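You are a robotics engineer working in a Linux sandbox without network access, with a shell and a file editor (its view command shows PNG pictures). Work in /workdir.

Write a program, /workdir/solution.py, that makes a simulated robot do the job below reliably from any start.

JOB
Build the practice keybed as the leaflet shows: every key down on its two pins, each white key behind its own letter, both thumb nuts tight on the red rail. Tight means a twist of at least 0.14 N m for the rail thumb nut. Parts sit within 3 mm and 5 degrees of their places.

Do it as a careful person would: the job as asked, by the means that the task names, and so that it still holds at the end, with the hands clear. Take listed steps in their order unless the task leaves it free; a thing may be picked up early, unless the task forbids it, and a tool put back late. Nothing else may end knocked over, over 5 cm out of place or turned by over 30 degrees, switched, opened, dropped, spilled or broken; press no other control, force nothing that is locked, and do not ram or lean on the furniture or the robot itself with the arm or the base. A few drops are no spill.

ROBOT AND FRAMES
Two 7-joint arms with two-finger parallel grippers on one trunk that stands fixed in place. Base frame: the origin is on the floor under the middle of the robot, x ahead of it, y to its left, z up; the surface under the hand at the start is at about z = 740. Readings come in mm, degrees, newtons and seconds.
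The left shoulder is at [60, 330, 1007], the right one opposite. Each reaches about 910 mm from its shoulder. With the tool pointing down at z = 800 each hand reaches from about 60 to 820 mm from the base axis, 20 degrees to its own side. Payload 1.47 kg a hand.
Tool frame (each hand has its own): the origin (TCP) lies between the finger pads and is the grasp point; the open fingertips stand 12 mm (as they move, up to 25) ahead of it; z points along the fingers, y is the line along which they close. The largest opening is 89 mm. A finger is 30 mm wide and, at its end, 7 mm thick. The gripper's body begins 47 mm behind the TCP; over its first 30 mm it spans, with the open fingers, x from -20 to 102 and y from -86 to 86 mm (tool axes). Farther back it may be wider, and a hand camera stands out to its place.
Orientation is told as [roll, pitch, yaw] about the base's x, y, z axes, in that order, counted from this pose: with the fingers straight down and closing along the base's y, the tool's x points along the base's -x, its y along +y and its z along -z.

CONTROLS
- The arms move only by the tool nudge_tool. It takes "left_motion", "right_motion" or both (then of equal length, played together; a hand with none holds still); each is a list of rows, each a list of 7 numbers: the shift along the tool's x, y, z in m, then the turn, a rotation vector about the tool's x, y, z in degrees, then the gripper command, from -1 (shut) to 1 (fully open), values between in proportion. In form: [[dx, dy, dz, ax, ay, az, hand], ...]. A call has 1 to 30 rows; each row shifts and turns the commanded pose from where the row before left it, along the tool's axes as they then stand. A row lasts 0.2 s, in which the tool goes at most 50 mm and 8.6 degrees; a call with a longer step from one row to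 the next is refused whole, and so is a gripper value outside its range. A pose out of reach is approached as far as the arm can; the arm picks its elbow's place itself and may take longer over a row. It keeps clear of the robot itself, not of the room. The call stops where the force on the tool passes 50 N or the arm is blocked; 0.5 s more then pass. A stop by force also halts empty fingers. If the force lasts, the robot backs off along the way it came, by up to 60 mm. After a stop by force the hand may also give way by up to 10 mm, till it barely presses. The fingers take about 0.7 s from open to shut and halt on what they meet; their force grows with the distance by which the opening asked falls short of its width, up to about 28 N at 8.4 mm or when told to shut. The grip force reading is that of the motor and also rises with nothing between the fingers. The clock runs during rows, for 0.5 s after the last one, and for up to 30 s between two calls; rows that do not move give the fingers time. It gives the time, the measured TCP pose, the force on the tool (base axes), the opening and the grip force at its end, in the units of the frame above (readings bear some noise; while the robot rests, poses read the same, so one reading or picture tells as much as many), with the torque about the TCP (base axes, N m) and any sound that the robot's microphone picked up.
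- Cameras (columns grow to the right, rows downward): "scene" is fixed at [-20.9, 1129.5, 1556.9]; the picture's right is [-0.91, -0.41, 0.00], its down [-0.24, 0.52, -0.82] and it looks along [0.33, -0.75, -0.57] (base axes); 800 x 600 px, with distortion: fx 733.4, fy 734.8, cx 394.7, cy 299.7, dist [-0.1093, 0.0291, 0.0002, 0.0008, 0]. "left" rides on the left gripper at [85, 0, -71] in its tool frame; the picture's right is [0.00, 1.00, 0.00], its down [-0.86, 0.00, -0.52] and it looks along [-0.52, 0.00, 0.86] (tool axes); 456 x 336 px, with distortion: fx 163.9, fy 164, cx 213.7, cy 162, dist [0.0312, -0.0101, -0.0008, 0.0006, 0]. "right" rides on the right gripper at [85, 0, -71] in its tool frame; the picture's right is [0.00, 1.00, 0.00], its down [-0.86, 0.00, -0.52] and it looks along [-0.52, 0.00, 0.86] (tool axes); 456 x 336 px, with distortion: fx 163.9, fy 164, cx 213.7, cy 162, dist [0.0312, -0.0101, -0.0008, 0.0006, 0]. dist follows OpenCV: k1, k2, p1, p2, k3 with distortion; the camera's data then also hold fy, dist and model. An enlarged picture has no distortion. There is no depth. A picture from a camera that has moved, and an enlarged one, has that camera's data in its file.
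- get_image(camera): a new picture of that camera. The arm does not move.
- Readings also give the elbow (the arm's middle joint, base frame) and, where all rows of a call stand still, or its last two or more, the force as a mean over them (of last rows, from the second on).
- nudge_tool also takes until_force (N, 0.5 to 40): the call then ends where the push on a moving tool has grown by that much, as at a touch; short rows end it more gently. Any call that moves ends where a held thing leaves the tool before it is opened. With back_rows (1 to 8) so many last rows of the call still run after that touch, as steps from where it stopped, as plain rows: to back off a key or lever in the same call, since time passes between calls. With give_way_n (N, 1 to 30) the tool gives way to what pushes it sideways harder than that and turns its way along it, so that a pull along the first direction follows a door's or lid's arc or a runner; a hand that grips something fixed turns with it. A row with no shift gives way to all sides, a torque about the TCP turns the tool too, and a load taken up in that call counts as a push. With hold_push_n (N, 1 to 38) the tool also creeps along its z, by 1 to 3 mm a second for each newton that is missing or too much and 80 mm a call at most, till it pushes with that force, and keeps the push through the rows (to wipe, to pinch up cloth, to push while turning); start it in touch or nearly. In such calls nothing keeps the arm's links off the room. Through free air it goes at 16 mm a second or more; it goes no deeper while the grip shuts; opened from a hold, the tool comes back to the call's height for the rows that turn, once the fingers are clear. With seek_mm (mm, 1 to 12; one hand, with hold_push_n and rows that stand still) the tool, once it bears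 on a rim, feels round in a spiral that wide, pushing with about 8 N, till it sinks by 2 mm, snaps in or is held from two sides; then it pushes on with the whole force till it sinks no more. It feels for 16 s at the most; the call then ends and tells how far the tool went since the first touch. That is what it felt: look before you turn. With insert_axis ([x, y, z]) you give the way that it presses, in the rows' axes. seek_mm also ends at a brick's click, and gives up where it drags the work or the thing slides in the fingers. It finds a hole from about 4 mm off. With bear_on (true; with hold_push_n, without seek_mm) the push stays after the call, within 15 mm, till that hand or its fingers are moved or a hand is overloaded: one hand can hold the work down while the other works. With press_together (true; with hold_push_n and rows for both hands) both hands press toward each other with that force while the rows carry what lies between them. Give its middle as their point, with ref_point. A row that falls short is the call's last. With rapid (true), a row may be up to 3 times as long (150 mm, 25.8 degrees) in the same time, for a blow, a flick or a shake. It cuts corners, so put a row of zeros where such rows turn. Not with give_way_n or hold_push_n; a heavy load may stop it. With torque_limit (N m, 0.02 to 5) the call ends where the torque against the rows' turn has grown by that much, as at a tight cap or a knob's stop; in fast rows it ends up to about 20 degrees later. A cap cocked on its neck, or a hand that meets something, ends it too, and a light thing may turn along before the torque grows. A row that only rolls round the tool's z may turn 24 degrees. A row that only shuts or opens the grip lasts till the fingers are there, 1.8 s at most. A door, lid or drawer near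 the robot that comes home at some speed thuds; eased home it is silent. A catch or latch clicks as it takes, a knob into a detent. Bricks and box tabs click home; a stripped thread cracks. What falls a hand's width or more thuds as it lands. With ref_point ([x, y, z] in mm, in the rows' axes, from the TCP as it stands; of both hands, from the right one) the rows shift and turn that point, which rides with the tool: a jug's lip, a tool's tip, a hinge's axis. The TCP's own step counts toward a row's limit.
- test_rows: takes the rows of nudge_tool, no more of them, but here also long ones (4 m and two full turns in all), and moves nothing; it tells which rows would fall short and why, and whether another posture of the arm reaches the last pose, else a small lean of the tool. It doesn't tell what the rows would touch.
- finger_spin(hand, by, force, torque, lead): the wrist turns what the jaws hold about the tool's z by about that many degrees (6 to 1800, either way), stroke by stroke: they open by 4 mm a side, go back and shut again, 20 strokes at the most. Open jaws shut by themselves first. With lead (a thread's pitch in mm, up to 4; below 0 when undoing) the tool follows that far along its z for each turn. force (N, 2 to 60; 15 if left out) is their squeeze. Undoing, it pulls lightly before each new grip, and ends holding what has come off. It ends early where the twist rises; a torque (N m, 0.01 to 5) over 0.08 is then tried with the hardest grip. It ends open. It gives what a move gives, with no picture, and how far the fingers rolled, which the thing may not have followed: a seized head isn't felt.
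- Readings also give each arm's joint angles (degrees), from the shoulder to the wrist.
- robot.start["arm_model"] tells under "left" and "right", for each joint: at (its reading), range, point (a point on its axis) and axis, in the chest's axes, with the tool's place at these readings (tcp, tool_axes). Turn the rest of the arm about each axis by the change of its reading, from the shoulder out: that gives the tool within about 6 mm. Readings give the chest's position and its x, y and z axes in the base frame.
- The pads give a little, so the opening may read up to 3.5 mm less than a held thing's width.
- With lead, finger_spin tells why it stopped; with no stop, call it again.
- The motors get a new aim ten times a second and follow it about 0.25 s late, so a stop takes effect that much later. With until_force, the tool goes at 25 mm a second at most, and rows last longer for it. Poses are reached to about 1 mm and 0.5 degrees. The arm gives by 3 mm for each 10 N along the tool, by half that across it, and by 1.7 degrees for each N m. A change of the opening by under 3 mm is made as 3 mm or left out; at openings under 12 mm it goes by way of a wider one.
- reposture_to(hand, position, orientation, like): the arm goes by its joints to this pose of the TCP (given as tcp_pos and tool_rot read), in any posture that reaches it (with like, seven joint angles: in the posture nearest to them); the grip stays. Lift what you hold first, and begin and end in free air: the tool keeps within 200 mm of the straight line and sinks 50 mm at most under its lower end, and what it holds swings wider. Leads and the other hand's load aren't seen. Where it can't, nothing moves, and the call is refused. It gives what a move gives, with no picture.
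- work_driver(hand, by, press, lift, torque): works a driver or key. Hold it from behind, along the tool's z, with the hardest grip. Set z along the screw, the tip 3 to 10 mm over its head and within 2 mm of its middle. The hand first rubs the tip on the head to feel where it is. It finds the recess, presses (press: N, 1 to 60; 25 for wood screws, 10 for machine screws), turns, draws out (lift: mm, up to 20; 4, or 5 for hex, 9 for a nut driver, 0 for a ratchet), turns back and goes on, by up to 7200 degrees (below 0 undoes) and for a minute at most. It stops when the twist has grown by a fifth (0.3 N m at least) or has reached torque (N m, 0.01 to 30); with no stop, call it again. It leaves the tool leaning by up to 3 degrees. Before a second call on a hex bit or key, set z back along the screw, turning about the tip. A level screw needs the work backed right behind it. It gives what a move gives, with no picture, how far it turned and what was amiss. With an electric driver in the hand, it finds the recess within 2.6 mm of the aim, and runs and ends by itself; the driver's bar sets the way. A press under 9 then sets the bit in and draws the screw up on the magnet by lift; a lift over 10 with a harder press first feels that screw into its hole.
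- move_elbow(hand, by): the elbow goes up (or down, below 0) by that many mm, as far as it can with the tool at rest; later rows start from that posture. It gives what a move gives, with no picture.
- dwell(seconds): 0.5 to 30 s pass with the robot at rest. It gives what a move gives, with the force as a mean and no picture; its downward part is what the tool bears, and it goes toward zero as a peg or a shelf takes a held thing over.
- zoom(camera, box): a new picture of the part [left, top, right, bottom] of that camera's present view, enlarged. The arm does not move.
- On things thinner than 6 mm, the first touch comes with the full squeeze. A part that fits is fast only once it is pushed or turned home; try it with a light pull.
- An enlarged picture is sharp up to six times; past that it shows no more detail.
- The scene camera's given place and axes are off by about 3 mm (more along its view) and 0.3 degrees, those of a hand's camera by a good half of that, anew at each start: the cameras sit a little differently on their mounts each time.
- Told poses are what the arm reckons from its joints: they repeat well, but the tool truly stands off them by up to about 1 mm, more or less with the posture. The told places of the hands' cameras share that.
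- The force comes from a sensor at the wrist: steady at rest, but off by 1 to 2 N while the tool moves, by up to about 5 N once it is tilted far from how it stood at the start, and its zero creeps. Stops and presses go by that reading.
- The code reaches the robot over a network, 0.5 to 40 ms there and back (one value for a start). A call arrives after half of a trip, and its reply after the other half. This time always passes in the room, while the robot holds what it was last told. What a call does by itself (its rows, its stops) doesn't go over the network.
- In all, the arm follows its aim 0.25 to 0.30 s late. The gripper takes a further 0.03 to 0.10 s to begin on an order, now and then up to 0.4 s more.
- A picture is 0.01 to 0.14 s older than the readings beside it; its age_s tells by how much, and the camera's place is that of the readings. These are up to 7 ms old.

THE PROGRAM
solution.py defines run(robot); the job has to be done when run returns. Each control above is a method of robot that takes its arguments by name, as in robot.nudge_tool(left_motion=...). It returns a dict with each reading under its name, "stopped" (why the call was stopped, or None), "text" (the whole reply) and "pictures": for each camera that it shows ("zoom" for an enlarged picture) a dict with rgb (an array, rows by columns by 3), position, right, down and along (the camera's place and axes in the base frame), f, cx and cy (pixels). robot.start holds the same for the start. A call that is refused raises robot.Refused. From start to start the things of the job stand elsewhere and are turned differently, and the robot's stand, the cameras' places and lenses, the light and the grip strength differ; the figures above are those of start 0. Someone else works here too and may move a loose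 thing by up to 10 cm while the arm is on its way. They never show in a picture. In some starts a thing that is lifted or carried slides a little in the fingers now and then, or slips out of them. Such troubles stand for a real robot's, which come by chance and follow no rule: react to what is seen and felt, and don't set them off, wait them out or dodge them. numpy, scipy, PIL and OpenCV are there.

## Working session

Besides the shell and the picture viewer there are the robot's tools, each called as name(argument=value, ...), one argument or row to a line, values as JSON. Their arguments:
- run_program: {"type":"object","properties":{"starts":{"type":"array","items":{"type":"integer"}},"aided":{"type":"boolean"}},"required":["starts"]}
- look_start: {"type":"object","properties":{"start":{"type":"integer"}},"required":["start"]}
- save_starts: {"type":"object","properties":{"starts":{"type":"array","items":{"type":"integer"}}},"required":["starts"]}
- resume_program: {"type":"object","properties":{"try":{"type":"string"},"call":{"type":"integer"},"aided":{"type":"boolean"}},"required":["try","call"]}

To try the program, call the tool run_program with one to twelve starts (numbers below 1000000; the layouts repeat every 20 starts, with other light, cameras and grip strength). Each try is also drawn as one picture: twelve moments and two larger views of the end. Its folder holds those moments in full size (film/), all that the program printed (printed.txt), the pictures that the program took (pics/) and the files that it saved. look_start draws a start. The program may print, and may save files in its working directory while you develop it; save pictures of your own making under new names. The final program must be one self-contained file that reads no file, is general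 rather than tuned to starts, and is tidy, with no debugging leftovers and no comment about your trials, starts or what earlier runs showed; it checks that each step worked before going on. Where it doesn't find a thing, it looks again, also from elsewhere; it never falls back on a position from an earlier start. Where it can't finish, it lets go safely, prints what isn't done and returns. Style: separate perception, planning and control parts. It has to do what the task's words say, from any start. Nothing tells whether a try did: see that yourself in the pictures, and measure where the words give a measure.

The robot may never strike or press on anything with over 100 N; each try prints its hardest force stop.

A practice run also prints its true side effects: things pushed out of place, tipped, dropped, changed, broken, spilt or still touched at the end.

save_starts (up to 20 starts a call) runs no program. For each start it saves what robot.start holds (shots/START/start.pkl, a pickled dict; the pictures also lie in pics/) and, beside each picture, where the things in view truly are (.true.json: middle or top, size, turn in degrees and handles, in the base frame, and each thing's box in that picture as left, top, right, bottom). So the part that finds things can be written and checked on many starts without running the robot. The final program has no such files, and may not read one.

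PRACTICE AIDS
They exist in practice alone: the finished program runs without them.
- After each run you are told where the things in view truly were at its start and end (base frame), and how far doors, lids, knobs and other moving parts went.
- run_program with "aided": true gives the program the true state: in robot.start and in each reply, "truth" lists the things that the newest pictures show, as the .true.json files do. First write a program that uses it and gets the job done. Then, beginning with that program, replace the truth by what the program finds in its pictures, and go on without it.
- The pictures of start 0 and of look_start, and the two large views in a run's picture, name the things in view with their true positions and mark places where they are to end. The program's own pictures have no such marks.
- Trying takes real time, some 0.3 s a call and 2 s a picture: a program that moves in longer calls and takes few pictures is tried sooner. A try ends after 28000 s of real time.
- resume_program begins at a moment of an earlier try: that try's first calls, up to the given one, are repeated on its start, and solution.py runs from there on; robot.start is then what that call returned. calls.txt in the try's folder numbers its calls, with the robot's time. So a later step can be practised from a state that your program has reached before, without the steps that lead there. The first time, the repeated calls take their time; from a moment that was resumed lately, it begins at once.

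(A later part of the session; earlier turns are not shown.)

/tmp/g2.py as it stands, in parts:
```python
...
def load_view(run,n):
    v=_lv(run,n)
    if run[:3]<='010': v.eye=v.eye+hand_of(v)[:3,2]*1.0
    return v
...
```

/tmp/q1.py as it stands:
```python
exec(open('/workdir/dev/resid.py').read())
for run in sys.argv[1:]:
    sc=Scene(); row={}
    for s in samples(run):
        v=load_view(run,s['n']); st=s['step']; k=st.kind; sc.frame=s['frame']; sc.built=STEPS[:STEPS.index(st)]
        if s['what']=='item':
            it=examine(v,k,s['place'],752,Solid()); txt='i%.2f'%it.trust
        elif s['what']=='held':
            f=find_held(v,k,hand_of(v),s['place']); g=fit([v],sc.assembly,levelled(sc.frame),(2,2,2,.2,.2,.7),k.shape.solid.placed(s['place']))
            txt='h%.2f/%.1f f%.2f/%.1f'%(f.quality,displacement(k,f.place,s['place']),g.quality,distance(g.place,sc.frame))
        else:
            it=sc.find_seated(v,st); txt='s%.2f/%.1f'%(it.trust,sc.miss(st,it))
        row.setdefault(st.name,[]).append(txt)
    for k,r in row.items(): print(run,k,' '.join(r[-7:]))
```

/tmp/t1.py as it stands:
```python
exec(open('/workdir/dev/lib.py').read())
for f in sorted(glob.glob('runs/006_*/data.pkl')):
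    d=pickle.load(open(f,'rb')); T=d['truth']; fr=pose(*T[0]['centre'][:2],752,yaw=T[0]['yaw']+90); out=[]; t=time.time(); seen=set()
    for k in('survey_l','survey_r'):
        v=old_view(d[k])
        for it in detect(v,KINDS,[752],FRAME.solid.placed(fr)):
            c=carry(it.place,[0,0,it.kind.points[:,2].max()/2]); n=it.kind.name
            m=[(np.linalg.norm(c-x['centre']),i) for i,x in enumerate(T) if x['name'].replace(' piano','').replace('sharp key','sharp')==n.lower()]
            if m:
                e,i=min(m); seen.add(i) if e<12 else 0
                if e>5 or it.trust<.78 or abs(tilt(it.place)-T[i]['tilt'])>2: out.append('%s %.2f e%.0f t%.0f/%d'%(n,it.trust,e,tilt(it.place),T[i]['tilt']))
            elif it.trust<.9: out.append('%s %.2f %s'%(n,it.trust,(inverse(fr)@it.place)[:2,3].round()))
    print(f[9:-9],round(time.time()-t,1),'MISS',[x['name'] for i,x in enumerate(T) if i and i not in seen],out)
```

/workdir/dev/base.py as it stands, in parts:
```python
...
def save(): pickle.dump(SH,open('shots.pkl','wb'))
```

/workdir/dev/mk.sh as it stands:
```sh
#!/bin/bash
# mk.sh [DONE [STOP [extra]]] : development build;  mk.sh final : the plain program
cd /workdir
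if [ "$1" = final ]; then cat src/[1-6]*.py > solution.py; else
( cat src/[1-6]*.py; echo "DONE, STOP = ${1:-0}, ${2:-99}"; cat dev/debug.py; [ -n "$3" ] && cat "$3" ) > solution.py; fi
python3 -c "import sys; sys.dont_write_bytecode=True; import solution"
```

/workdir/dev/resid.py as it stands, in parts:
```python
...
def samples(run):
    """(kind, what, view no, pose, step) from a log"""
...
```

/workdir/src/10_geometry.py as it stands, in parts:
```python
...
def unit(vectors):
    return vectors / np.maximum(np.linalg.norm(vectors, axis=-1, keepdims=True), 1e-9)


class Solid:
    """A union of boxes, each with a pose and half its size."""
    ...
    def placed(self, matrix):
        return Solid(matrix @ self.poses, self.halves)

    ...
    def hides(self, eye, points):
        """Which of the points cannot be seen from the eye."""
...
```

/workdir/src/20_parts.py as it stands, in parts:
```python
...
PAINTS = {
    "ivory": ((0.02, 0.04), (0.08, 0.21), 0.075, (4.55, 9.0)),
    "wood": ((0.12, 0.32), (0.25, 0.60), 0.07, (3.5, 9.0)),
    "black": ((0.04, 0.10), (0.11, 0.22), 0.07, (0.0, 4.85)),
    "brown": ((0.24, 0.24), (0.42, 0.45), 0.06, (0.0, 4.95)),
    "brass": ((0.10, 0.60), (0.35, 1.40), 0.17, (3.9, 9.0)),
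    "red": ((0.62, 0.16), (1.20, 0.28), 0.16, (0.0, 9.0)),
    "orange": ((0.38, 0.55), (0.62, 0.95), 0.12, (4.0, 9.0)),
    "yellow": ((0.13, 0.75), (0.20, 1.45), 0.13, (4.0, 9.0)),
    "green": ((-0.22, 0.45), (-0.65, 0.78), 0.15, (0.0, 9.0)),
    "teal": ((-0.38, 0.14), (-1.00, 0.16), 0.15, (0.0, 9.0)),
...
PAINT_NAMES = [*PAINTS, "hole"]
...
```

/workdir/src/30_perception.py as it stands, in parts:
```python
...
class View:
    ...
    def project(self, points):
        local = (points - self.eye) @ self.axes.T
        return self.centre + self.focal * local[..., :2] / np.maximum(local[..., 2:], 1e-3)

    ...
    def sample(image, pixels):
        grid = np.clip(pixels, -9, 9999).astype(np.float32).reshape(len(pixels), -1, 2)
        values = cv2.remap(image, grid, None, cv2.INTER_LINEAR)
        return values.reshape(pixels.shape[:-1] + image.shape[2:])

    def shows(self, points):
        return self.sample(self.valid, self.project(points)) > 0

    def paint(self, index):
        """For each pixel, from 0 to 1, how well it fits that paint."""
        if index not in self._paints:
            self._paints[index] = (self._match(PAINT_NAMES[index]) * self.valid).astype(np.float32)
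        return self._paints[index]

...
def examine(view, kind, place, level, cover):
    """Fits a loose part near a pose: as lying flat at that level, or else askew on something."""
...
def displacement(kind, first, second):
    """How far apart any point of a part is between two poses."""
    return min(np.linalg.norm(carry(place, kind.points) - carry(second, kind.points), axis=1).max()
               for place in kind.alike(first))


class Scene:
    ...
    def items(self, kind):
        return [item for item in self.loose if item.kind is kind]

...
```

View /tmp/o.png

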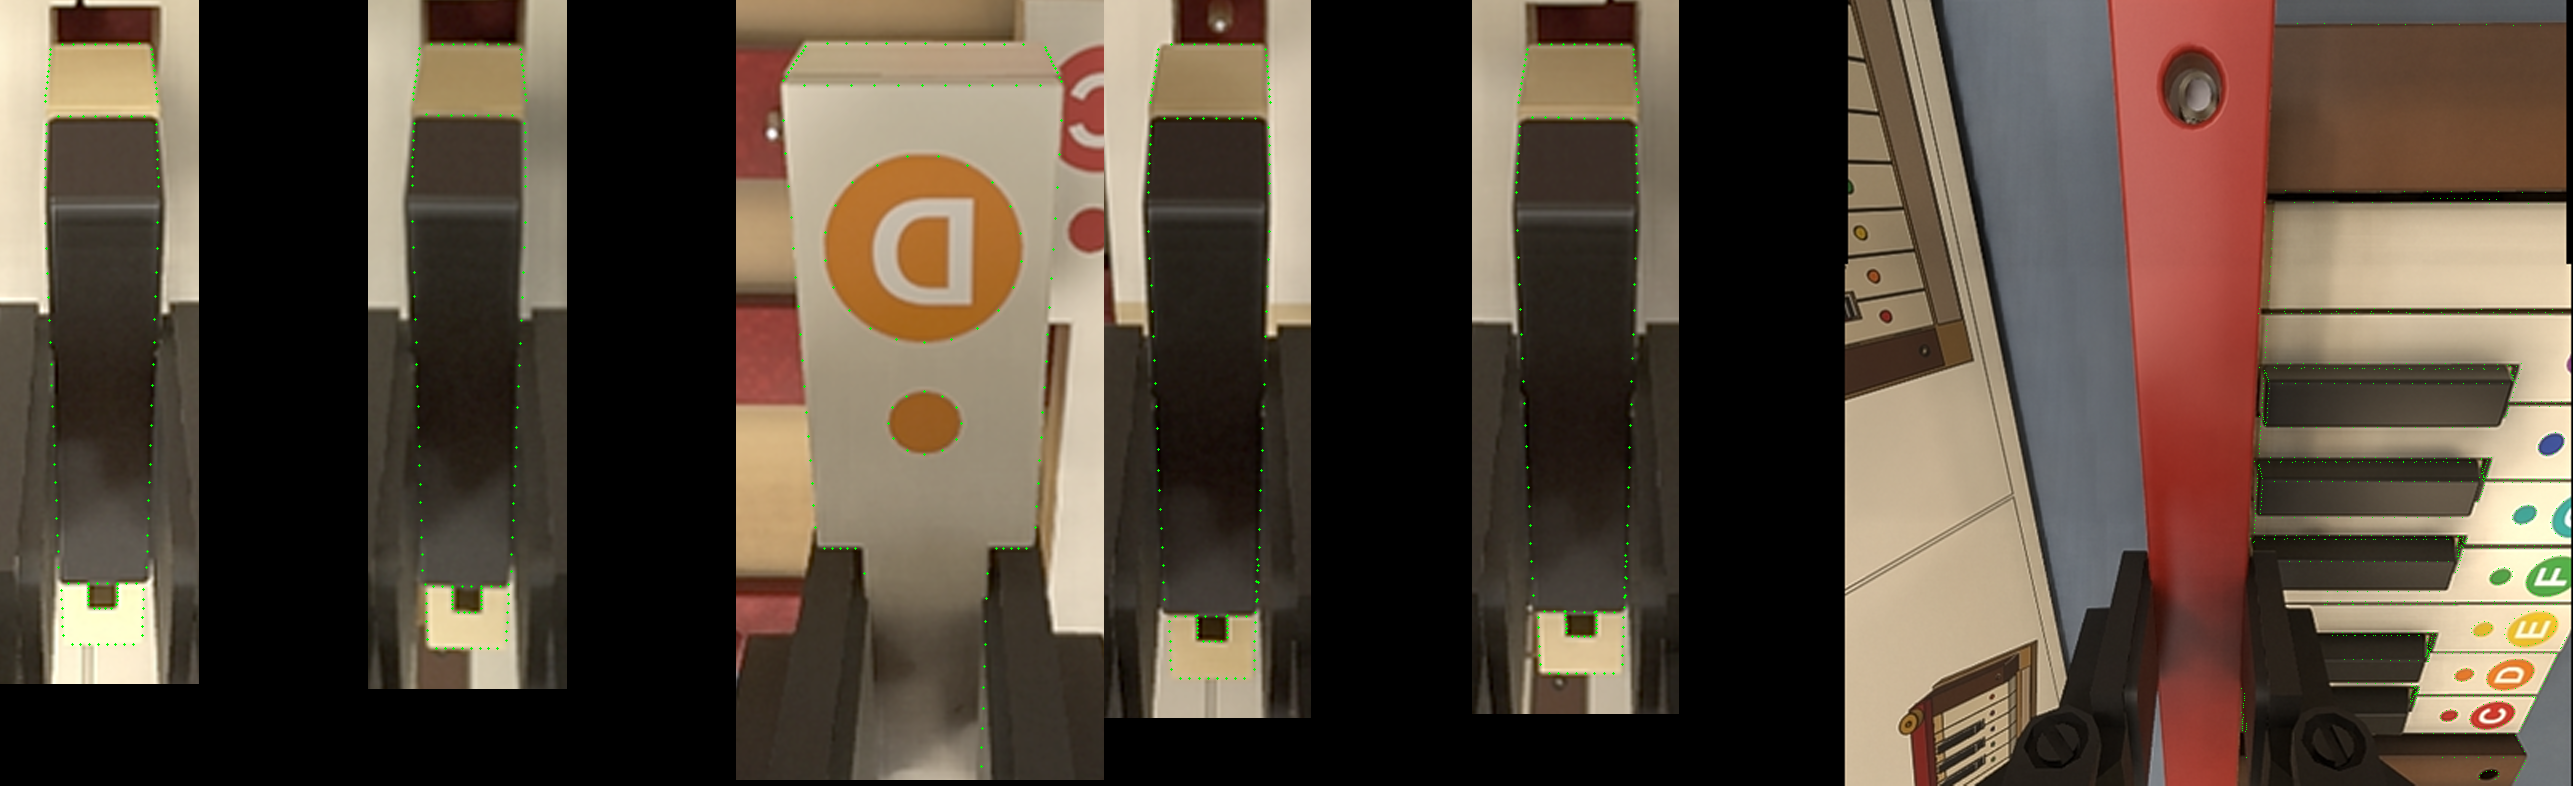

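```bash
cd /workdir && cat > /tmp/q3.py <<'EOF'
exec(open('/workdir/dev/resid.py').read())
data={}
for run in ('014_start5','016_start4','010_start21','011_start21'):
    try: SS=samples(run)
    except Exception as e: print(run,e); continue
    for s in SS:
        if s['what']=='item' and displacement(s['step'].kind,s['place'],s['place'])>0: continue
        v=load_view(run,s['n']); k=s['step'].kind; sh=k.shape.placed(s['place'])
        if s['what']=='item' and examine(v,k,s['place'],752,Solid()).trust<.7: continue
        pt,al,no,ac=sh.marks.transpose(1,0,2); q=pt+unit(ac)*np.minimum(np.linalg.norm(ac,axis=1)/2,1.5)[:,None]
        ok=((no*unit(v.eye-q)).sum(1)>.45)&v.shows(q)&~(v.own_hand+sh.solid).hides(v.eye,q+.1*no)
        px=v.project(q[ok]); c=np.c_[v.sample(v._chroma[0],px),v.sample(v._chroma[1],px),v.sample(v._light,px)]
        for p in np.unique(sh.paints[ok]):
            m=sh.paints[ok]==p; data.setdefault(PAINT_NAMES[p],[]).append(np.c_[c[m],v.sample(v.paint(p),px[m])])
pickle.dump(data,open('/tmp/col.pkl','wb'))
im=np.full((900,1500,3),255,np.uint8); col=dict(ivory=(150,150,150),wood=(200,150,80),black=(0,0,0),brown=(110,60,20),brass=(180,160,0),red=(255,0,0),orange=(255,130,0),yellow=(220,220,0),green=(0,180,0),teal=(0,180,180),blue=(0,0,255),purple=(160,0,200))
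f=lambda u,v:(int(550+u*450),int(560-v*300))
for n,a in data.items():
    a=np.vstack(a)
    if n in col:
        print('%-7s n%5d match<.5: %.2f'%(n,len(a),(a[:,3]<.5).mean()),'bad median',np.median(a[a[:,3]<.5],0) if (a[:,3]<.5).any() else '')
        for u,v,l,m in a[::max(1,len(a)//1200)]: cv2.circle(im,f(u,v),1,col[n],-1)
for n,(a,b,w,_) in PAINTS.items():
    if n in col: cv2.line(im,f(*a),f(*b),(0,0,0),2); [cv2.ellipse(im,f(*e),(int(w*450),int(w*300)),0,0,360,col[n],1) for e in (a,b)]
Image.fromarray(im).save('/tmp/o.png')
a=np.vstack(data['black'])
for lo in np.arange(2.4,5.2,.3):
    m=(a[:,2]>lo)&(a[:,2]<lo+.3)
    if m.any(): print('%.1f'%lo,m.sum(),np.percentile(a[m,0],[5,50,95]),np.percentile(a[m,1],[5,50,95]),a[m,3].mean().round(2))
EOF
python3 /tmp/q3.py
```

```text
ivory   n 9012 match<.5: 0.09 bad median [0.13 0.28 4.2  0.05]
wood    n 8524 match<.5: 0.03 bad median [0.03 0.31 5.43 0.22]
red     n 2840 match<.5: 0.03 bad median [0.4  0.22 4.02 0.2 ]
orange  n  462 match<.5: 0.36 bad median [0.62 1.11 4.16 0.23]
yellow  n  396 match<.5: 0.10 bad median [0.22 1.66 4.34 0.14]
green   n  396 match<.5: 0.00 bad median [-0.71  0.92  4.14  0.48]
teal    n  396 match<.5: 0.00 bad median 
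blue    n  396 match<.5: 0.00 bad median 
purple  n  429 match<.5: 0.00 bad median 
black   n12728 match<.5: 0.31 bad median [0.2  0.25 3.38 0.15]
brown   n 2229 match<.5: 0.05 bad median [0.34 0.46 3.75 0.28]
brass   n  232 match<.5: 0.07 bad median [0.49 1.59 3.74 0.18]
2.4 532 [0.11 0.19 0.29] [0.12 0.2  0.29] 0.35
2.7 1310 [0.12 0.2  0.29] [0.18 0.25 0.31] 0.33
3.0 1644 [0.07 0.14 0.25] [0.16 0.22 0.28] 0.67
3.3 2861 [0.04 0.14 0.23] [0.12 0.2  0.3 ] 0.67
3.6 2847 [0.06 0.1  0.19] [0.13 0.19 0.32] 0.82
3.9 2024 [0.06 0.08 0.15] [0.13 0.16 0.31] 0.9
4.2 944 [0.04 0.07 0.16] [0.11 0.15 0.35] 0.81
4.5 435 [0.04 0.13 0.17] [0.12 0.31 0.39] 0.51
4.8 104 [0.05 0.15 0.17] [0.13 0.34 0.39] 0.27
5.1 4 [0.14 0.14 0.14] [0.33 0.34 0.35] 0.03
```

View /tmp/o.png

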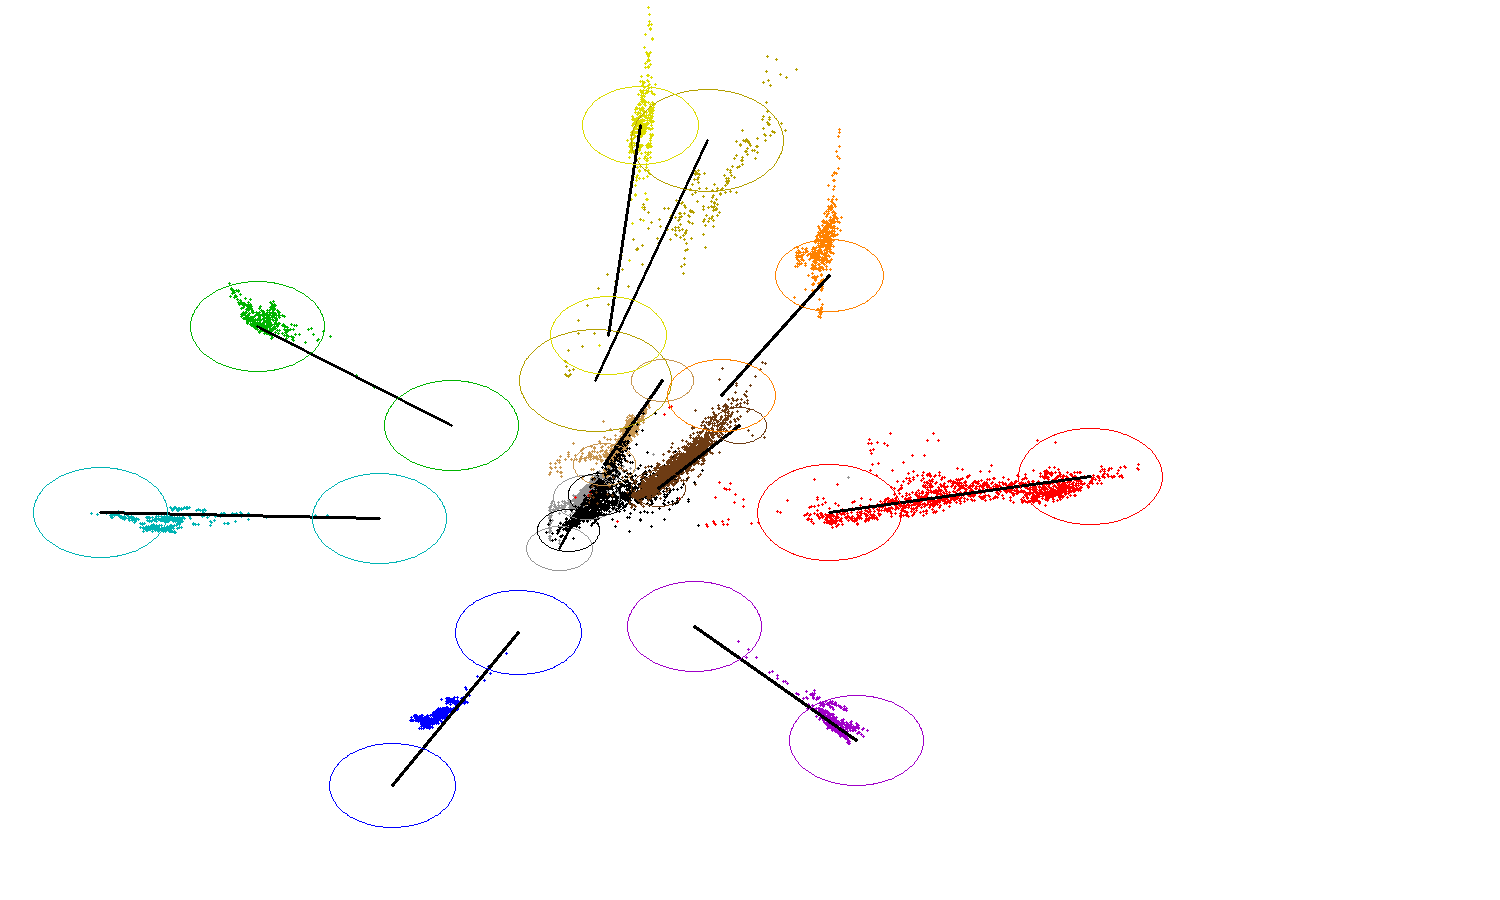

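```bash
cd /workdir && python3 - <<'EOF'
def sub(path, old, new):
    s = open(path).read(); assert s.count(old) == 1, (path, old, s.count(old)); open(path, 'w').write(s.replace(old, new))
p = 'src/20_parts.py'
sub(p, '((0.04, 0.10), (0.11, 0.22), 0.07,', '((0.04, 0.12), (0.19, 0.24), 0.075,')
sub(p, '((0.24, 0.24), (0.42, 0.45), 0.06,', '((0.24, 0.24), (0.43, 0.52), 0.07,')
sub(p, '((0.10, 0.60), (0.35, 1.40), 0.17, (3.9, 9.0))', '((0.10, 0.60), (0.50, 1.60), 0.17, (3.6, 9.0))')
sub(p, '(1.20, 0.28)', '(1.35, 0.31)')
sub(p, '((0.38, 0.55), (0.62, 0.95), 0.12, (4.0, 9.0))', '((0.42, 0.58), (0.67, 1.25), 0.14, (3.8, 9.0))')
sub(p, '(0.20, 1.45), 0.13, (4.0, 9.0)', '(0.22, 1.80), 0.13, (3.9, 9.0)')
sub(p, '(-0.65, 0.78)', '(-0.75, 0.90)')
EOF
python3 /tmp/t1.py > /tmp/t1.out & python3 /tmp/q1.py 016_start4 014_start5 | grep "sharp\|D key\|nut"; wait; cat /tmp/t1.out; dev/mk.sh 0 16
```

```text
016_start4 D key i0.99 h0.90/0.1 f0.99/0.4 h0.90/0.1 f0.98/0.3 s0.99/0.4
016_start4 C sharp i1.00 h0.87/0.3 f0.91/0.5 h0.91/0.1 f0.89/0.3 s0.86/0.5
016_start4 D sharp i1.00 h0.77/0.1 f0.92/0.3 h0.84/0.1 f0.87/0.3 s0.80/0.6
016_start4 F sharp i0.98 h0.81/0.2 f0.91/0.5 h0.88/0.1 f0.87/0.2 s0.85/0.5
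016_start4 G sharp i1.00 h0.83/0.1 f0.90/0.2 h0.90/0.2 f0.85/0.6 s0.81/0.6
016_start4 A sharp i0.99 h0.86/0.1 f0.90/0.1 h0.88/0.1 f0.86/0.2 s0.85/0.8
014_start5 D key i0.90 h0.88/0.1 f0.99/0.8 h0.89/0.1 f0.99/0.0 h0.92/0.1 f0.99/0.1 s0.97/0.6
014_start5 C sharp i0.99 h0.80/0.2 f0.91/1.5 h0.82/0.1 f0.87/0.3 h0.83/0.1 f0.82/0.2 h0.86/0.1 f0.88/0.4 s0.87/0.6
014_start5 D sharp i0.99 h0.74/0.1 f0.92/0.3 h0.82/0.1 f0.92/0.3 s0.81/0.5
014_start5 F sharp h0.68/0.1 f0.79/0.1 i0.81 i0.81 i0.87 h0.83/0.1 f0.91/0.3 h0.85/0.1 f0.85/0.1 s0.65/1.5
014_start5 G sharp i0.98 h0.76/0.1 f0.88/0.2 h0.80/0.1 f0.87/0.3 s0.73/0.6
014_start5 A sharp i1.00 h0.75/0.2 f0.90/1.5 h0.77/0.3 f0.84/0.4 h0.76/0.2 f0.85/0.1 s0.80/1.1
014_start5 left thumb nut i0.98 h0.95/0.1 f0.81/1.2 h0.96/0.1 f0.77/0.3 s0.90/0.5
014_start5 right thumb nut i0.99 h0.96/0.2 f0.73/0.9 h0.98/0.2 f0.67/0.2 s0.99/0.5
start0 16.6 MISS [] ['sharp 0.54 e94 t0/0']
start105 18.0 MISS ['cheek block'] ['cheek block 0.60 e24 t11/82', 'sharp 0.88 e6 t0/0', 'sharp 0.54 e127 t0/0']
start126 19.6 MISS [] ['cheek block 0.91 e4 t5/7', 'thumb nut 0.54 [ 36. 526.]', 'sharp 0.60 e72 t0/0', 'sharp 0.59 e102 t0/0']
start147 21.6 MISS [] ['cheek block 0.94 e5 t1/3', 'sharp 0.58 e107 t8/0']
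start168 17.9 MISS [] ['thumb nut 0.53 [ 70. 494.]', 'sharp 0.53 e98 t0/0']
start189 12.9 MISS [] ['cheek block 0.60 e232 t23/0', 'thumb nut 0.53 [265. 657.]']
start21 11.5 MISS [] ['sharp 0.53 e70 t0/0']
start210 13.0 MISS [] ['low C key 0.79 e403 t6/0', 'thumb nut 0.88 [  54. -297.]']
start231 10.9 MISS [] ['thumb nut 0.54 [268. 655.]', 'sharp 0.53 e69 t0/0', 'sharp 0.60 e65 t0/0']
start42 13.4 MISS [] ['sharp 0.53 e68 t0/0']
start63 10.5 MISS [] []
start84 12.0 MISS ['b piano key'] ['cheek block 0.59 e215 t19/9']
```

run_program(
  starts=[6,7,11,12,14,15],
  aided=true,
)

```text
start 6: the program ran to its end; ended at 440 s after 388 calls; force stops 0; side effects: none; picture: runs/017_start6/film.png
truly, at the start (base frame, mm): key frame middle [480.0, 128.0, 788.0], turned -92.0 degrees; low c piano key middle [384.0, 361.0, 761.0], turned -96.0 degrees; d piano key middle [368.0, -211.0, 761.0], turned -91.0 degrees; e piano key middle [372.0, -43.0, 761.0], turned -95.0 degrees; f piano key middle [544.0, -104.0, 761.0], turned -88.0 degrees; g piano key middle [382.0, 305.0, 761.0], turned -92.0 degrees; a piano key middle [557.0, 356.0, 761.0], turned -96.0 degrees; b piano key middle [387.0, 473.0, 761.0], turned -91.0 degrees; high c piano key middle [369.0, -155.0, 761.0], turned -93.0 degrees; sharp piano key middle [555.0, 300.0, 766.0], turned -91.0 degrees; sharp piano key middle [371.0, 421.0, 766.0], turned -98.0 degrees; sharp piano key middle [558.0, 412.0, 766.0], turned -93.0 degrees; sharp piano key middle [371.0, -99.0, 766.0], turned -92.0 degrees; sharp piano key middle [545.0, -48.0, 766.0], turned -91.0 degrees; cheek block middle [633.0, 514.0, 768.0], turned 9.0 degrees; cheek block middle [592.0, -252.0, 769.0], turned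 117.0 degrees
truly, at the end (base frame, mm): key frame middle [480.0, 128.0, 788.0], turned -92.0 degrees; low c piano key middle [493.0, 211.0, 785.0], turned -92.0 degrees; d piano key middle [492.0, 187.0, 785.0], turned -92.0 degrees; e piano key middle [491.0, 164.0, 785.0], turned -92.0 degrees; f piano key middle [491.0, 140.0, 785.0], turned -91.0 degrees; g piano key middle [490.0, 116.0, 785.0], turned -92.0 degrees; a piano key middle [489.0, 92.0, 785.0], turned -92.0 degrees; b piano key middle [489.0, 69.0, 785.0], turned -92.0 degrees; high c piano key middle [489.0, 46.0, 785.0], turned -92.0 degrees; sharp piano key middle [517.0, 200.0, 790.0], turned -91.0 degrees; sharp piano key middle [513.0, 77.0, 790.0], turned -91.0 degrees; sharp piano key middle [513.0, 130.0, 790.0], turned -92.0 degrees; sharp piano key middle [514.0, 104.0, 790.0], turned -92.0 degrees; sharp piano key middle [516.0, 172.0, 790.0], turned -92.0 degrees; cheek block middle [494.0, 236.0, 786.0], turned -92.0 degrees; cheek block middle [487.0, 20.0, 786.0], turned 88.0 degrees
The keybed is built.

start 7: the program ran to its end; ended at 530 s after 439 calls; force stops 0; side effects: none; picture: runs/017_start7/film.png
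truly, at the start (base frame, mm): key frame middle [463.0, 25.0, 788.0], turned -90.0 degrees; low c piano key middle [360.0, 255.0, 761.0], turned -94.0 degrees; d piano key middle [360.0, -317.0, 761.0], turned -89.0 degrees; e piano key middle [360.0, -149.0, 761.0], turned -93.0 degrees; f piano key middle [533.0, -205.0, 761.0], turned -86.0 degrees; g piano key middle [360.0, 199.0, 761.0], turned -90.0 degrees; a piano key middle [533.0, 255.0, 761.0], turned -94.0 degrees; b piano key middle [360.0, 367.0, 761.0], turned -89.0 degrees; high c piano key middle [360.0, -261.0, 761.0], turned -91.0 degrees; sharp piano key middle [533.0, 199.0, 766.0], turned -89.0 degrees; sharp piano key middle [360.0, 311.0, 766.0], turned -88.0 degrees; sharp piano key middle [533.0, 311.0, 766.0], turned -91.0 degrees; sharp piano key middle [360.0, -205.0, 766.0], turned -90.0 degrees; sharp piano key middle [533.0, -149.0, 766.0], turned -89.0 degrees; cheek block middle [583.0, 422.0, 768.0], turned 134.0 degrees; cheek block middle [560.0, -308.0, 769.0], turned -90.0 degrees
truly, at the end (base frame, mm): key frame middle [463.0, 25.0, 788.0], turned -90.0 degrees; low c piano key middle [473.0, 108.0, 785.0], turned -90.0 degrees; d piano key middle [473.0, 84.0, 785.0], turned -90.0 degrees; e piano key middle [473.0, 60.0, 785.0], turned -90.0 degrees; f piano key middle [473.0, 37.0, 785.0], turned -90.0 degrees; g piano key middle [473.0, 14.0, 785.0], turned -90.0 degrees; a piano key middle [472.0, -10.0, 785.0], turned -90.0 degrees; b piano key middle [473.0, -34.0, 785.0], turned -90.0 degrees; high c piano key middle [473.0, -57.0, 785.0], turned -90.0 degrees; sharp piano key middle [498.0, 70.0, 790.0], turned -90.0 degrees; sharp piano key middle [496.0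, -25.0, 790.0], turned -90.0 degrees; sharp piano key middle [498.0, 28.0, 790.0], turned -90.0 degrees; sharp piano key middle [498.0, 1.0, 790.0], turned -90.0 degrees; sharp piano key middle [498.0, 98.0, 790.0], turned -90.0 degrees; cheek block middle [473.0, -84.0, 786.0], turned 90.0 degrees; cheek block middle [473.0, 134.0, 786.0], turned -90.0 degrees
left cheek block: the right hand did not get there: it fell short
left cheek block: the cheek block is no longer where it was
left cheek block: the right hand did not get there: it fell short
The keybed is built.

start 11: the program ran to its end; ended at 491 s after 412 calls; force stops 0; side effects: none; picture: runs/017_start11/film.png
truly, at the start (base frame, mm): key frame middle [513.0, 125.0, 788.0], turned -90.0 degrees; low c piano key middle [410.0, 355.0, 761.0], turned -94.0 degrees; d piano key middle [391.0, -218.0, 761.0], turned 100.0 degrees; e piano key middle [410.0, -49.0, 761.0], turned -93.0 degrees; f piano key middle [583.0, -105.0, 761.0], turned -86.0 degrees; g piano key middle [410.0, 299.0, 761.0], turned -90.0 degrees; a piano key middle [583.0, 355.0, 761.0], turned -94.0 degrees; b piano key middle [410.0, 467.0, 761.0], turned -89.0 degrees; high c piano key middle [410.0, -161.0, 761.0], turned -91.0 degrees; sharp piano key middle [583.0, 299.0, 766.0], turned -89.0 degrees; sharp piano key middle [410.0, 411.0, 766.0], turned -88.0 degrees; sharp piano key middle [583.0, 411.0, 766.0], turned -91.0 degrees; sharp piano key middle [410.0, -105.0, 766.0], turned -90.0 degrees; sharp piano key middle [583.0, -49.0, 766.0], turned -89.0 degrees; cheek block middle [557.0, 520.0, 770.0], turned 130.0 degrees; cheek block middle [647.0, -249.0, 769.0], turned 67.0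 degrees
truly, at the end (base frame, mm): key frame middle [513.0, 125.0, 788.0], turned -90.0 degrees; low c piano key middle [523.0, 208.0, 785.0], turned -90.0 degrees; d piano key middle [523.0, 184.0, 785.0], turned -90.0 degrees; e piano key middle [523.0, 161.0, 785.0], turned -90.0 degrees; f piano key middle [524.0, 137.0, 785.0], turned -90.0 degrees; g piano key middle [523.0, 113.0, 785.0], turned -90.0 degrees; a piano key middle [523.0, 90.0, 785.0], turned -90.0 degrees; b piano key middle [524.0, 67.0, 785.0], turned -90.0 degrees; high c piano key middle [523.0, 43.0, 785.0], turned -90.0 degrees; sharp piano key middle [547.0, 198.0, 790.0], turned -90.0 degrees; sharp piano key middle [547.0, 75.0, 790.0], turned -90.0 degrees; sharp piano key middle [548.0, 170.0, 790.0], turned -90.0 degrees; sharp piano key middle [547.0, 128.0, 790.0], turned -90.0 degrees; sharp piano key middle [547.0, 101.0, 790.0], turned -90.0 degrees; cheek block middle [523.0, 234.0, 786.0], turned 90.0 degrees; cheek block middle [522.0, 16.0, 786.0], turned 90.0 degrees
high C key: the part slipped out of the fingers
The keybed is built.

start 12: the program ran to its end; ended at 486 s after 418 calls; force stops 0; side effects: none; picture: runs/017_start12/film.png
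truly, at the start (base frame, mm): key frame middle [463.0, 125.0, 788.0], turned -90.0 degrees; low c piano key middle [360.0, 355.0, 761.0], turned -94.0 degrees; d piano key middle [332.0, -202.0, 761.0], turned 93.0 degrees; e piano key middle [360.0, -49.0, 761.0], turned -93.0 degrees; f piano key middle [533.0, -105.0, 761.0], turned -86.0 degrees; g piano key middle [360.0, 299.0, 761.0], turned -90.0 degrees; a piano key middle [533.0, 355.0, 761.0], turned -94.0 degrees; b piano key middle [360.0, 467.0, 761.0], turned -89.0 degrees; high c piano key middle [360.0, -161.0, 761.0], turned -91.0 degrees; sharp piano key middle [533.0, 299.0, 766.0], turned -89.0 degrees; sharp piano key middle [360.0, 411.0, 766.0], turned -88.0 degrees; sharp piano key middle [533.0, 411.0, 766.0], turned -91.0 degrees; sharp piano key middle [360.0, -105.0, 766.0], turned -90.0 degrees; sharp piano key middle [533.0, -49.0, 766.0], turned -89.0 degrees; cheek block middle [528.0, 502.0, 769.0], turned 10.0 degrees; cheek block middle [568.0, -273.0, 766.0], turned 52.0 degrees
truly, at the end (base frame, mm): key frame middle [463.0, 125.0, 788.0], turned -90.0 degrees; low c piano key middle [473.0, 207.0, 785.0], turned -90.0 degrees; d piano key middle [473.0, 184.0, 785.0], turned -90.0 degrees; e piano key middle [473.0, 160.0, 785.0], turned -90.0 degrees; f piano key middle [473.0, 137.0, 785.0], turned -90.0 degrees; g piano key middle [474.0, 114.0, 785.0], turned -90.0 degrees; a piano key middle [473.0, 90.0, 785.0], turned -90.0 degrees; b piano key middle [473.0, 66.0, 785.0], turned -90.0 degrees; high c piano key middle [473.0, 43.0, 785.0], turned -90.0 degrees; sharp piano key middle [498.0, 198.0, 790.0], turned -90.0 degrees; sharp piano key middle [497.0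, 101.0, 790.0], turned -90.0 degrees; sharp piano key middle [498.0, 75.0, 790.0], turned -90.0 degrees; sharp piano key middle [497.0, 128.0, 790.0], turned -90.0 degrees; sharp piano key middle [497.0, 170.0, 790.0], turned -90.0 degrees; cheek block middle [473.0, 234.0, 786.0], turned -90.0 degrees; cheek block middle [473.0, 17.0, 786.0], turned 90.0 degrees
The keybed is built.

start 14: the program ran to its end; ended at 491 s after 407 calls; force stops 0; side effects: none; picture: runs/017_start14/film.png
truly, at the start (base frame, mm): key frame middle [532.0, 171.0, 788.0], turned -87.0 degrees; low c piano key middle [418.0, 396.0, 761.0], turned -91.0 degrees; d piano key middle [445.0, -175.0, 761.0], turned -86.0 degrees; e piano key middle [420.0, -13.0, 761.0], turned 110.0 degrees; f piano key middle [612.0, -55.0, 761.0], turned -83.0 degrees; g piano key middle [420.0, 340.0, 761.0], turned -87.0 degrees; a piano key middle [591.0, 404.0, 761.0], turned -91.0 degrees; b piano key middle [413.0, 508.0, 761.0], turned -86.0 degrees; high c piano key middle [442.0, -119.0, 761.0], turned -88.0 degrees; sharp piano key middle [593.0, 348.0, 766.0], turned -86.0 degrees; sharp piano key middle [415.0, 452.0, 766.0], turned -85.0 degrees; sharp piano key middle [588.0, 460.0, 766.0], turned -88.0 degrees; sharp piano key middle [439.0, -63.0, 766.0], turned -87.0 degrees; sharp piano key middle [610.0, 1.0, 766.0], turned -86.0 degrees; cheek block middle [592.0, 553.0, 769.0], turned -160.0 degrees; cheek block middle [628.0, -194.0, 769.0], turned 69.0 degrees
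truly, at the end (base frame, mm): key frame middle [532.0, 171.0, 788.0], turned -87.0 degrees; low c piano key middle [537.0, 254.0, 785.0], turned -87.0 degrees; d piano key middle [538.0, 231.0, 785.0], turned -87.0 degrees; e piano key middle [540.0, 207.0, 785.0], turned -87.0 degrees; f piano key middle [542.0, 183.0, 785.0], turned -87.0 degrees; g piano key middle [542.0, 160.0, 785.0], turned -87.0 degrees; a piano key middle [543.0, 137.0, 785.0], turned -87.0 degrees; b piano key middle [545.0, 113.0, 785.0], turned -87.0 degrees; high c piano key middle [546.0, 90.0, 785.0], turned -87.0 degrees; sharp piano key middle [562.0, 245.0, 790.0], turned -87.0 degrees; sharp piano key middle [566.0, 149.0, 790.0], turned -87.0 degrees; sharp piano key middle [564.0, 218.0, 790.0], turned -87.0 degrees; sharp piano key middle [568.0, 122.0, 790.0], turned -87.0 degrees; sharp piano key middle [565.0, 176.0, 790.0], turned -87.0 degrees; cheek block middle [536.0, 280.0, 786.0], turned 93.0 degrees; cheek block middle [547.0, 63.0, 786.0], turned 93.0 degrees
E key: the E key is no longer where it was
The keybed is built.

start 15: the program ran to its end; ended at 441 s after 382 calls; force stops 0; side effects: none; picture: runs/017_start15/film.png
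truly, at the start (base frame, mm): key frame middle [476.0, 230.0, 788.0], turned -90.0 degrees; low c piano key middle [372.0, 459.0, 761.0], turned -94.0 degrees; d piano key middle [374.0, -113.0, 761.0], turned -89.0 degrees; e piano key middle [374.0, 55.0, 761.0], turned -93.0 degrees; f piano key middle [547.0, 0.0, 761.0], turned -86.0 degrees; g piano key middle [372.0, 403.0, 761.0], turned -90.0 degrees; a piano key middle [545.0, 460.0, 761.0], turned -94.0 degrees; b piano key middle [371.0, 571.0, 761.0], turned -89.0 degrees; high c piano key middle [374.0, -57.0, 761.0], turned -91.0 degrees; sharp piano key middle [545.0, 404.0, 766.0], turned -89.0 degrees; sharp piano key middle [371.0, 515.0, 766.0], turned -88.0 degrees; sharp piano key middle [544.0, 516.0, 766.0], turned -91.0 degrees; sharp piano key middle [374.0, -1.0, 766.0], turned -90.0 degrees; sharp piano key middle [547.0, 56.0, 766.0], turned -89.0 degrees; cheek block middle [526.0, 595.0, 769.0], turned 89.0 degrees; cheek block middle [547.0, -112.0, 769.0], turned -90.0 degrees
truly, at the end (base frame, mm): key frame middle [476.0, 230.0, 788.0], turned -90.0 degrees; low c piano key middle [485.0, 312.0, 785.0], turned -90.0 degrees; d piano key middle [485.0, 289.0, 785.0], turned -90.0 degrees; e piano key middle [485.0, 265.0, 785.0], turned -90.0 degrees; f piano key middle [487.0, 242.0, 785.0], turned -90.0 degrees; g piano key middle [486.0, 218.0, 785.0], turned -90.0 degrees; a piano key middle [486.0, 194.0, 785.0], turned -90.0 degrees; b piano key middle [487.0, 171.0, 785.0], turned -90.0 degrees; high c piano key middle [487.0, 148.0, 785.0], turned -90.0 degrees; sharp piano key middle [509.0, 303.0, 790.0], turned -90.0 degrees; sharp piano key middle [511.0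, 180.0, 790.0], turned -90.0 degrees; sharp piano key middle [510.0, 274.0, 790.0], turned -90.0 degrees; sharp piano key middle [511.0, 206.0, 790.0], turned -90.0 degrees; sharp piano key middle [510.0, 233.0, 790.0], turned -90.0 degrees; cheek block middle [485.0, 339.0, 786.0], turned 90.0 degrees; cheek block middle [486.0, 121.0, 786.0], turned -89.0 degrees
The keybed is built.
```

```bash
cd /workdir && ls && ls runs | tail -30 && wc -l src/* dev/* && cat dev/mk.sh
```

```text
dev
log.txt
pics
runs
shots
solution.py
src
start0
006_start231
006_start42
006_start63
006_start84
007_start0
008_start0
008_start168
008_start189
008_start21
008_start210
008_start231
008_start42
008_start84
009_start0
010_start0
010_start21
011_start21
012_start21
013_start21
014_start4
014_start5
015_start5
016_start4
016_start41
017_start11
017_start12
017_start14
017_start15
017_start6
017_start7
   124 src/10_geometry.py
   317 src/20_parts.py
   560 src/30_perception.py
   231 src/40_planning.py
   121 src/50_control.py
   357 src/60_job.py
    79 dev/ba.py
    45 dev/base.py
    37 dev/colstat.py
    59 dev/debug.py
    23 dev/e1.py
    14 dev/e2.py
    36 dev/gather.py
    20 dev/geo.py
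    32 dev/lib.py
     6 dev/mk.sh
    15 dev/mont.py
    26 dev/resid.py
    27 dev/x_drop.py
    16 dev/x_nut.py
     9 dev/x_nut2.py
    28 dev/x_track.py
  2182 total
#!/bin/bash
# mk.sh [DONE [STOP [extra]]] : development build;  mk.sh final : the plain program
cd /workdir
if [ "$1" = final ]; then cat src/[1-6]*.py > solution.py; else
( cat src/[1-6]*.py; echo "DONE, STOP = ${1:-0}, ${2:-99}"; cat dev/debug.py; [ -n "$3" ] && cat "$3" ) > solution.py; fi
python3 -c "import sys; sys.dont_write_bytecode=True; import solution"
```

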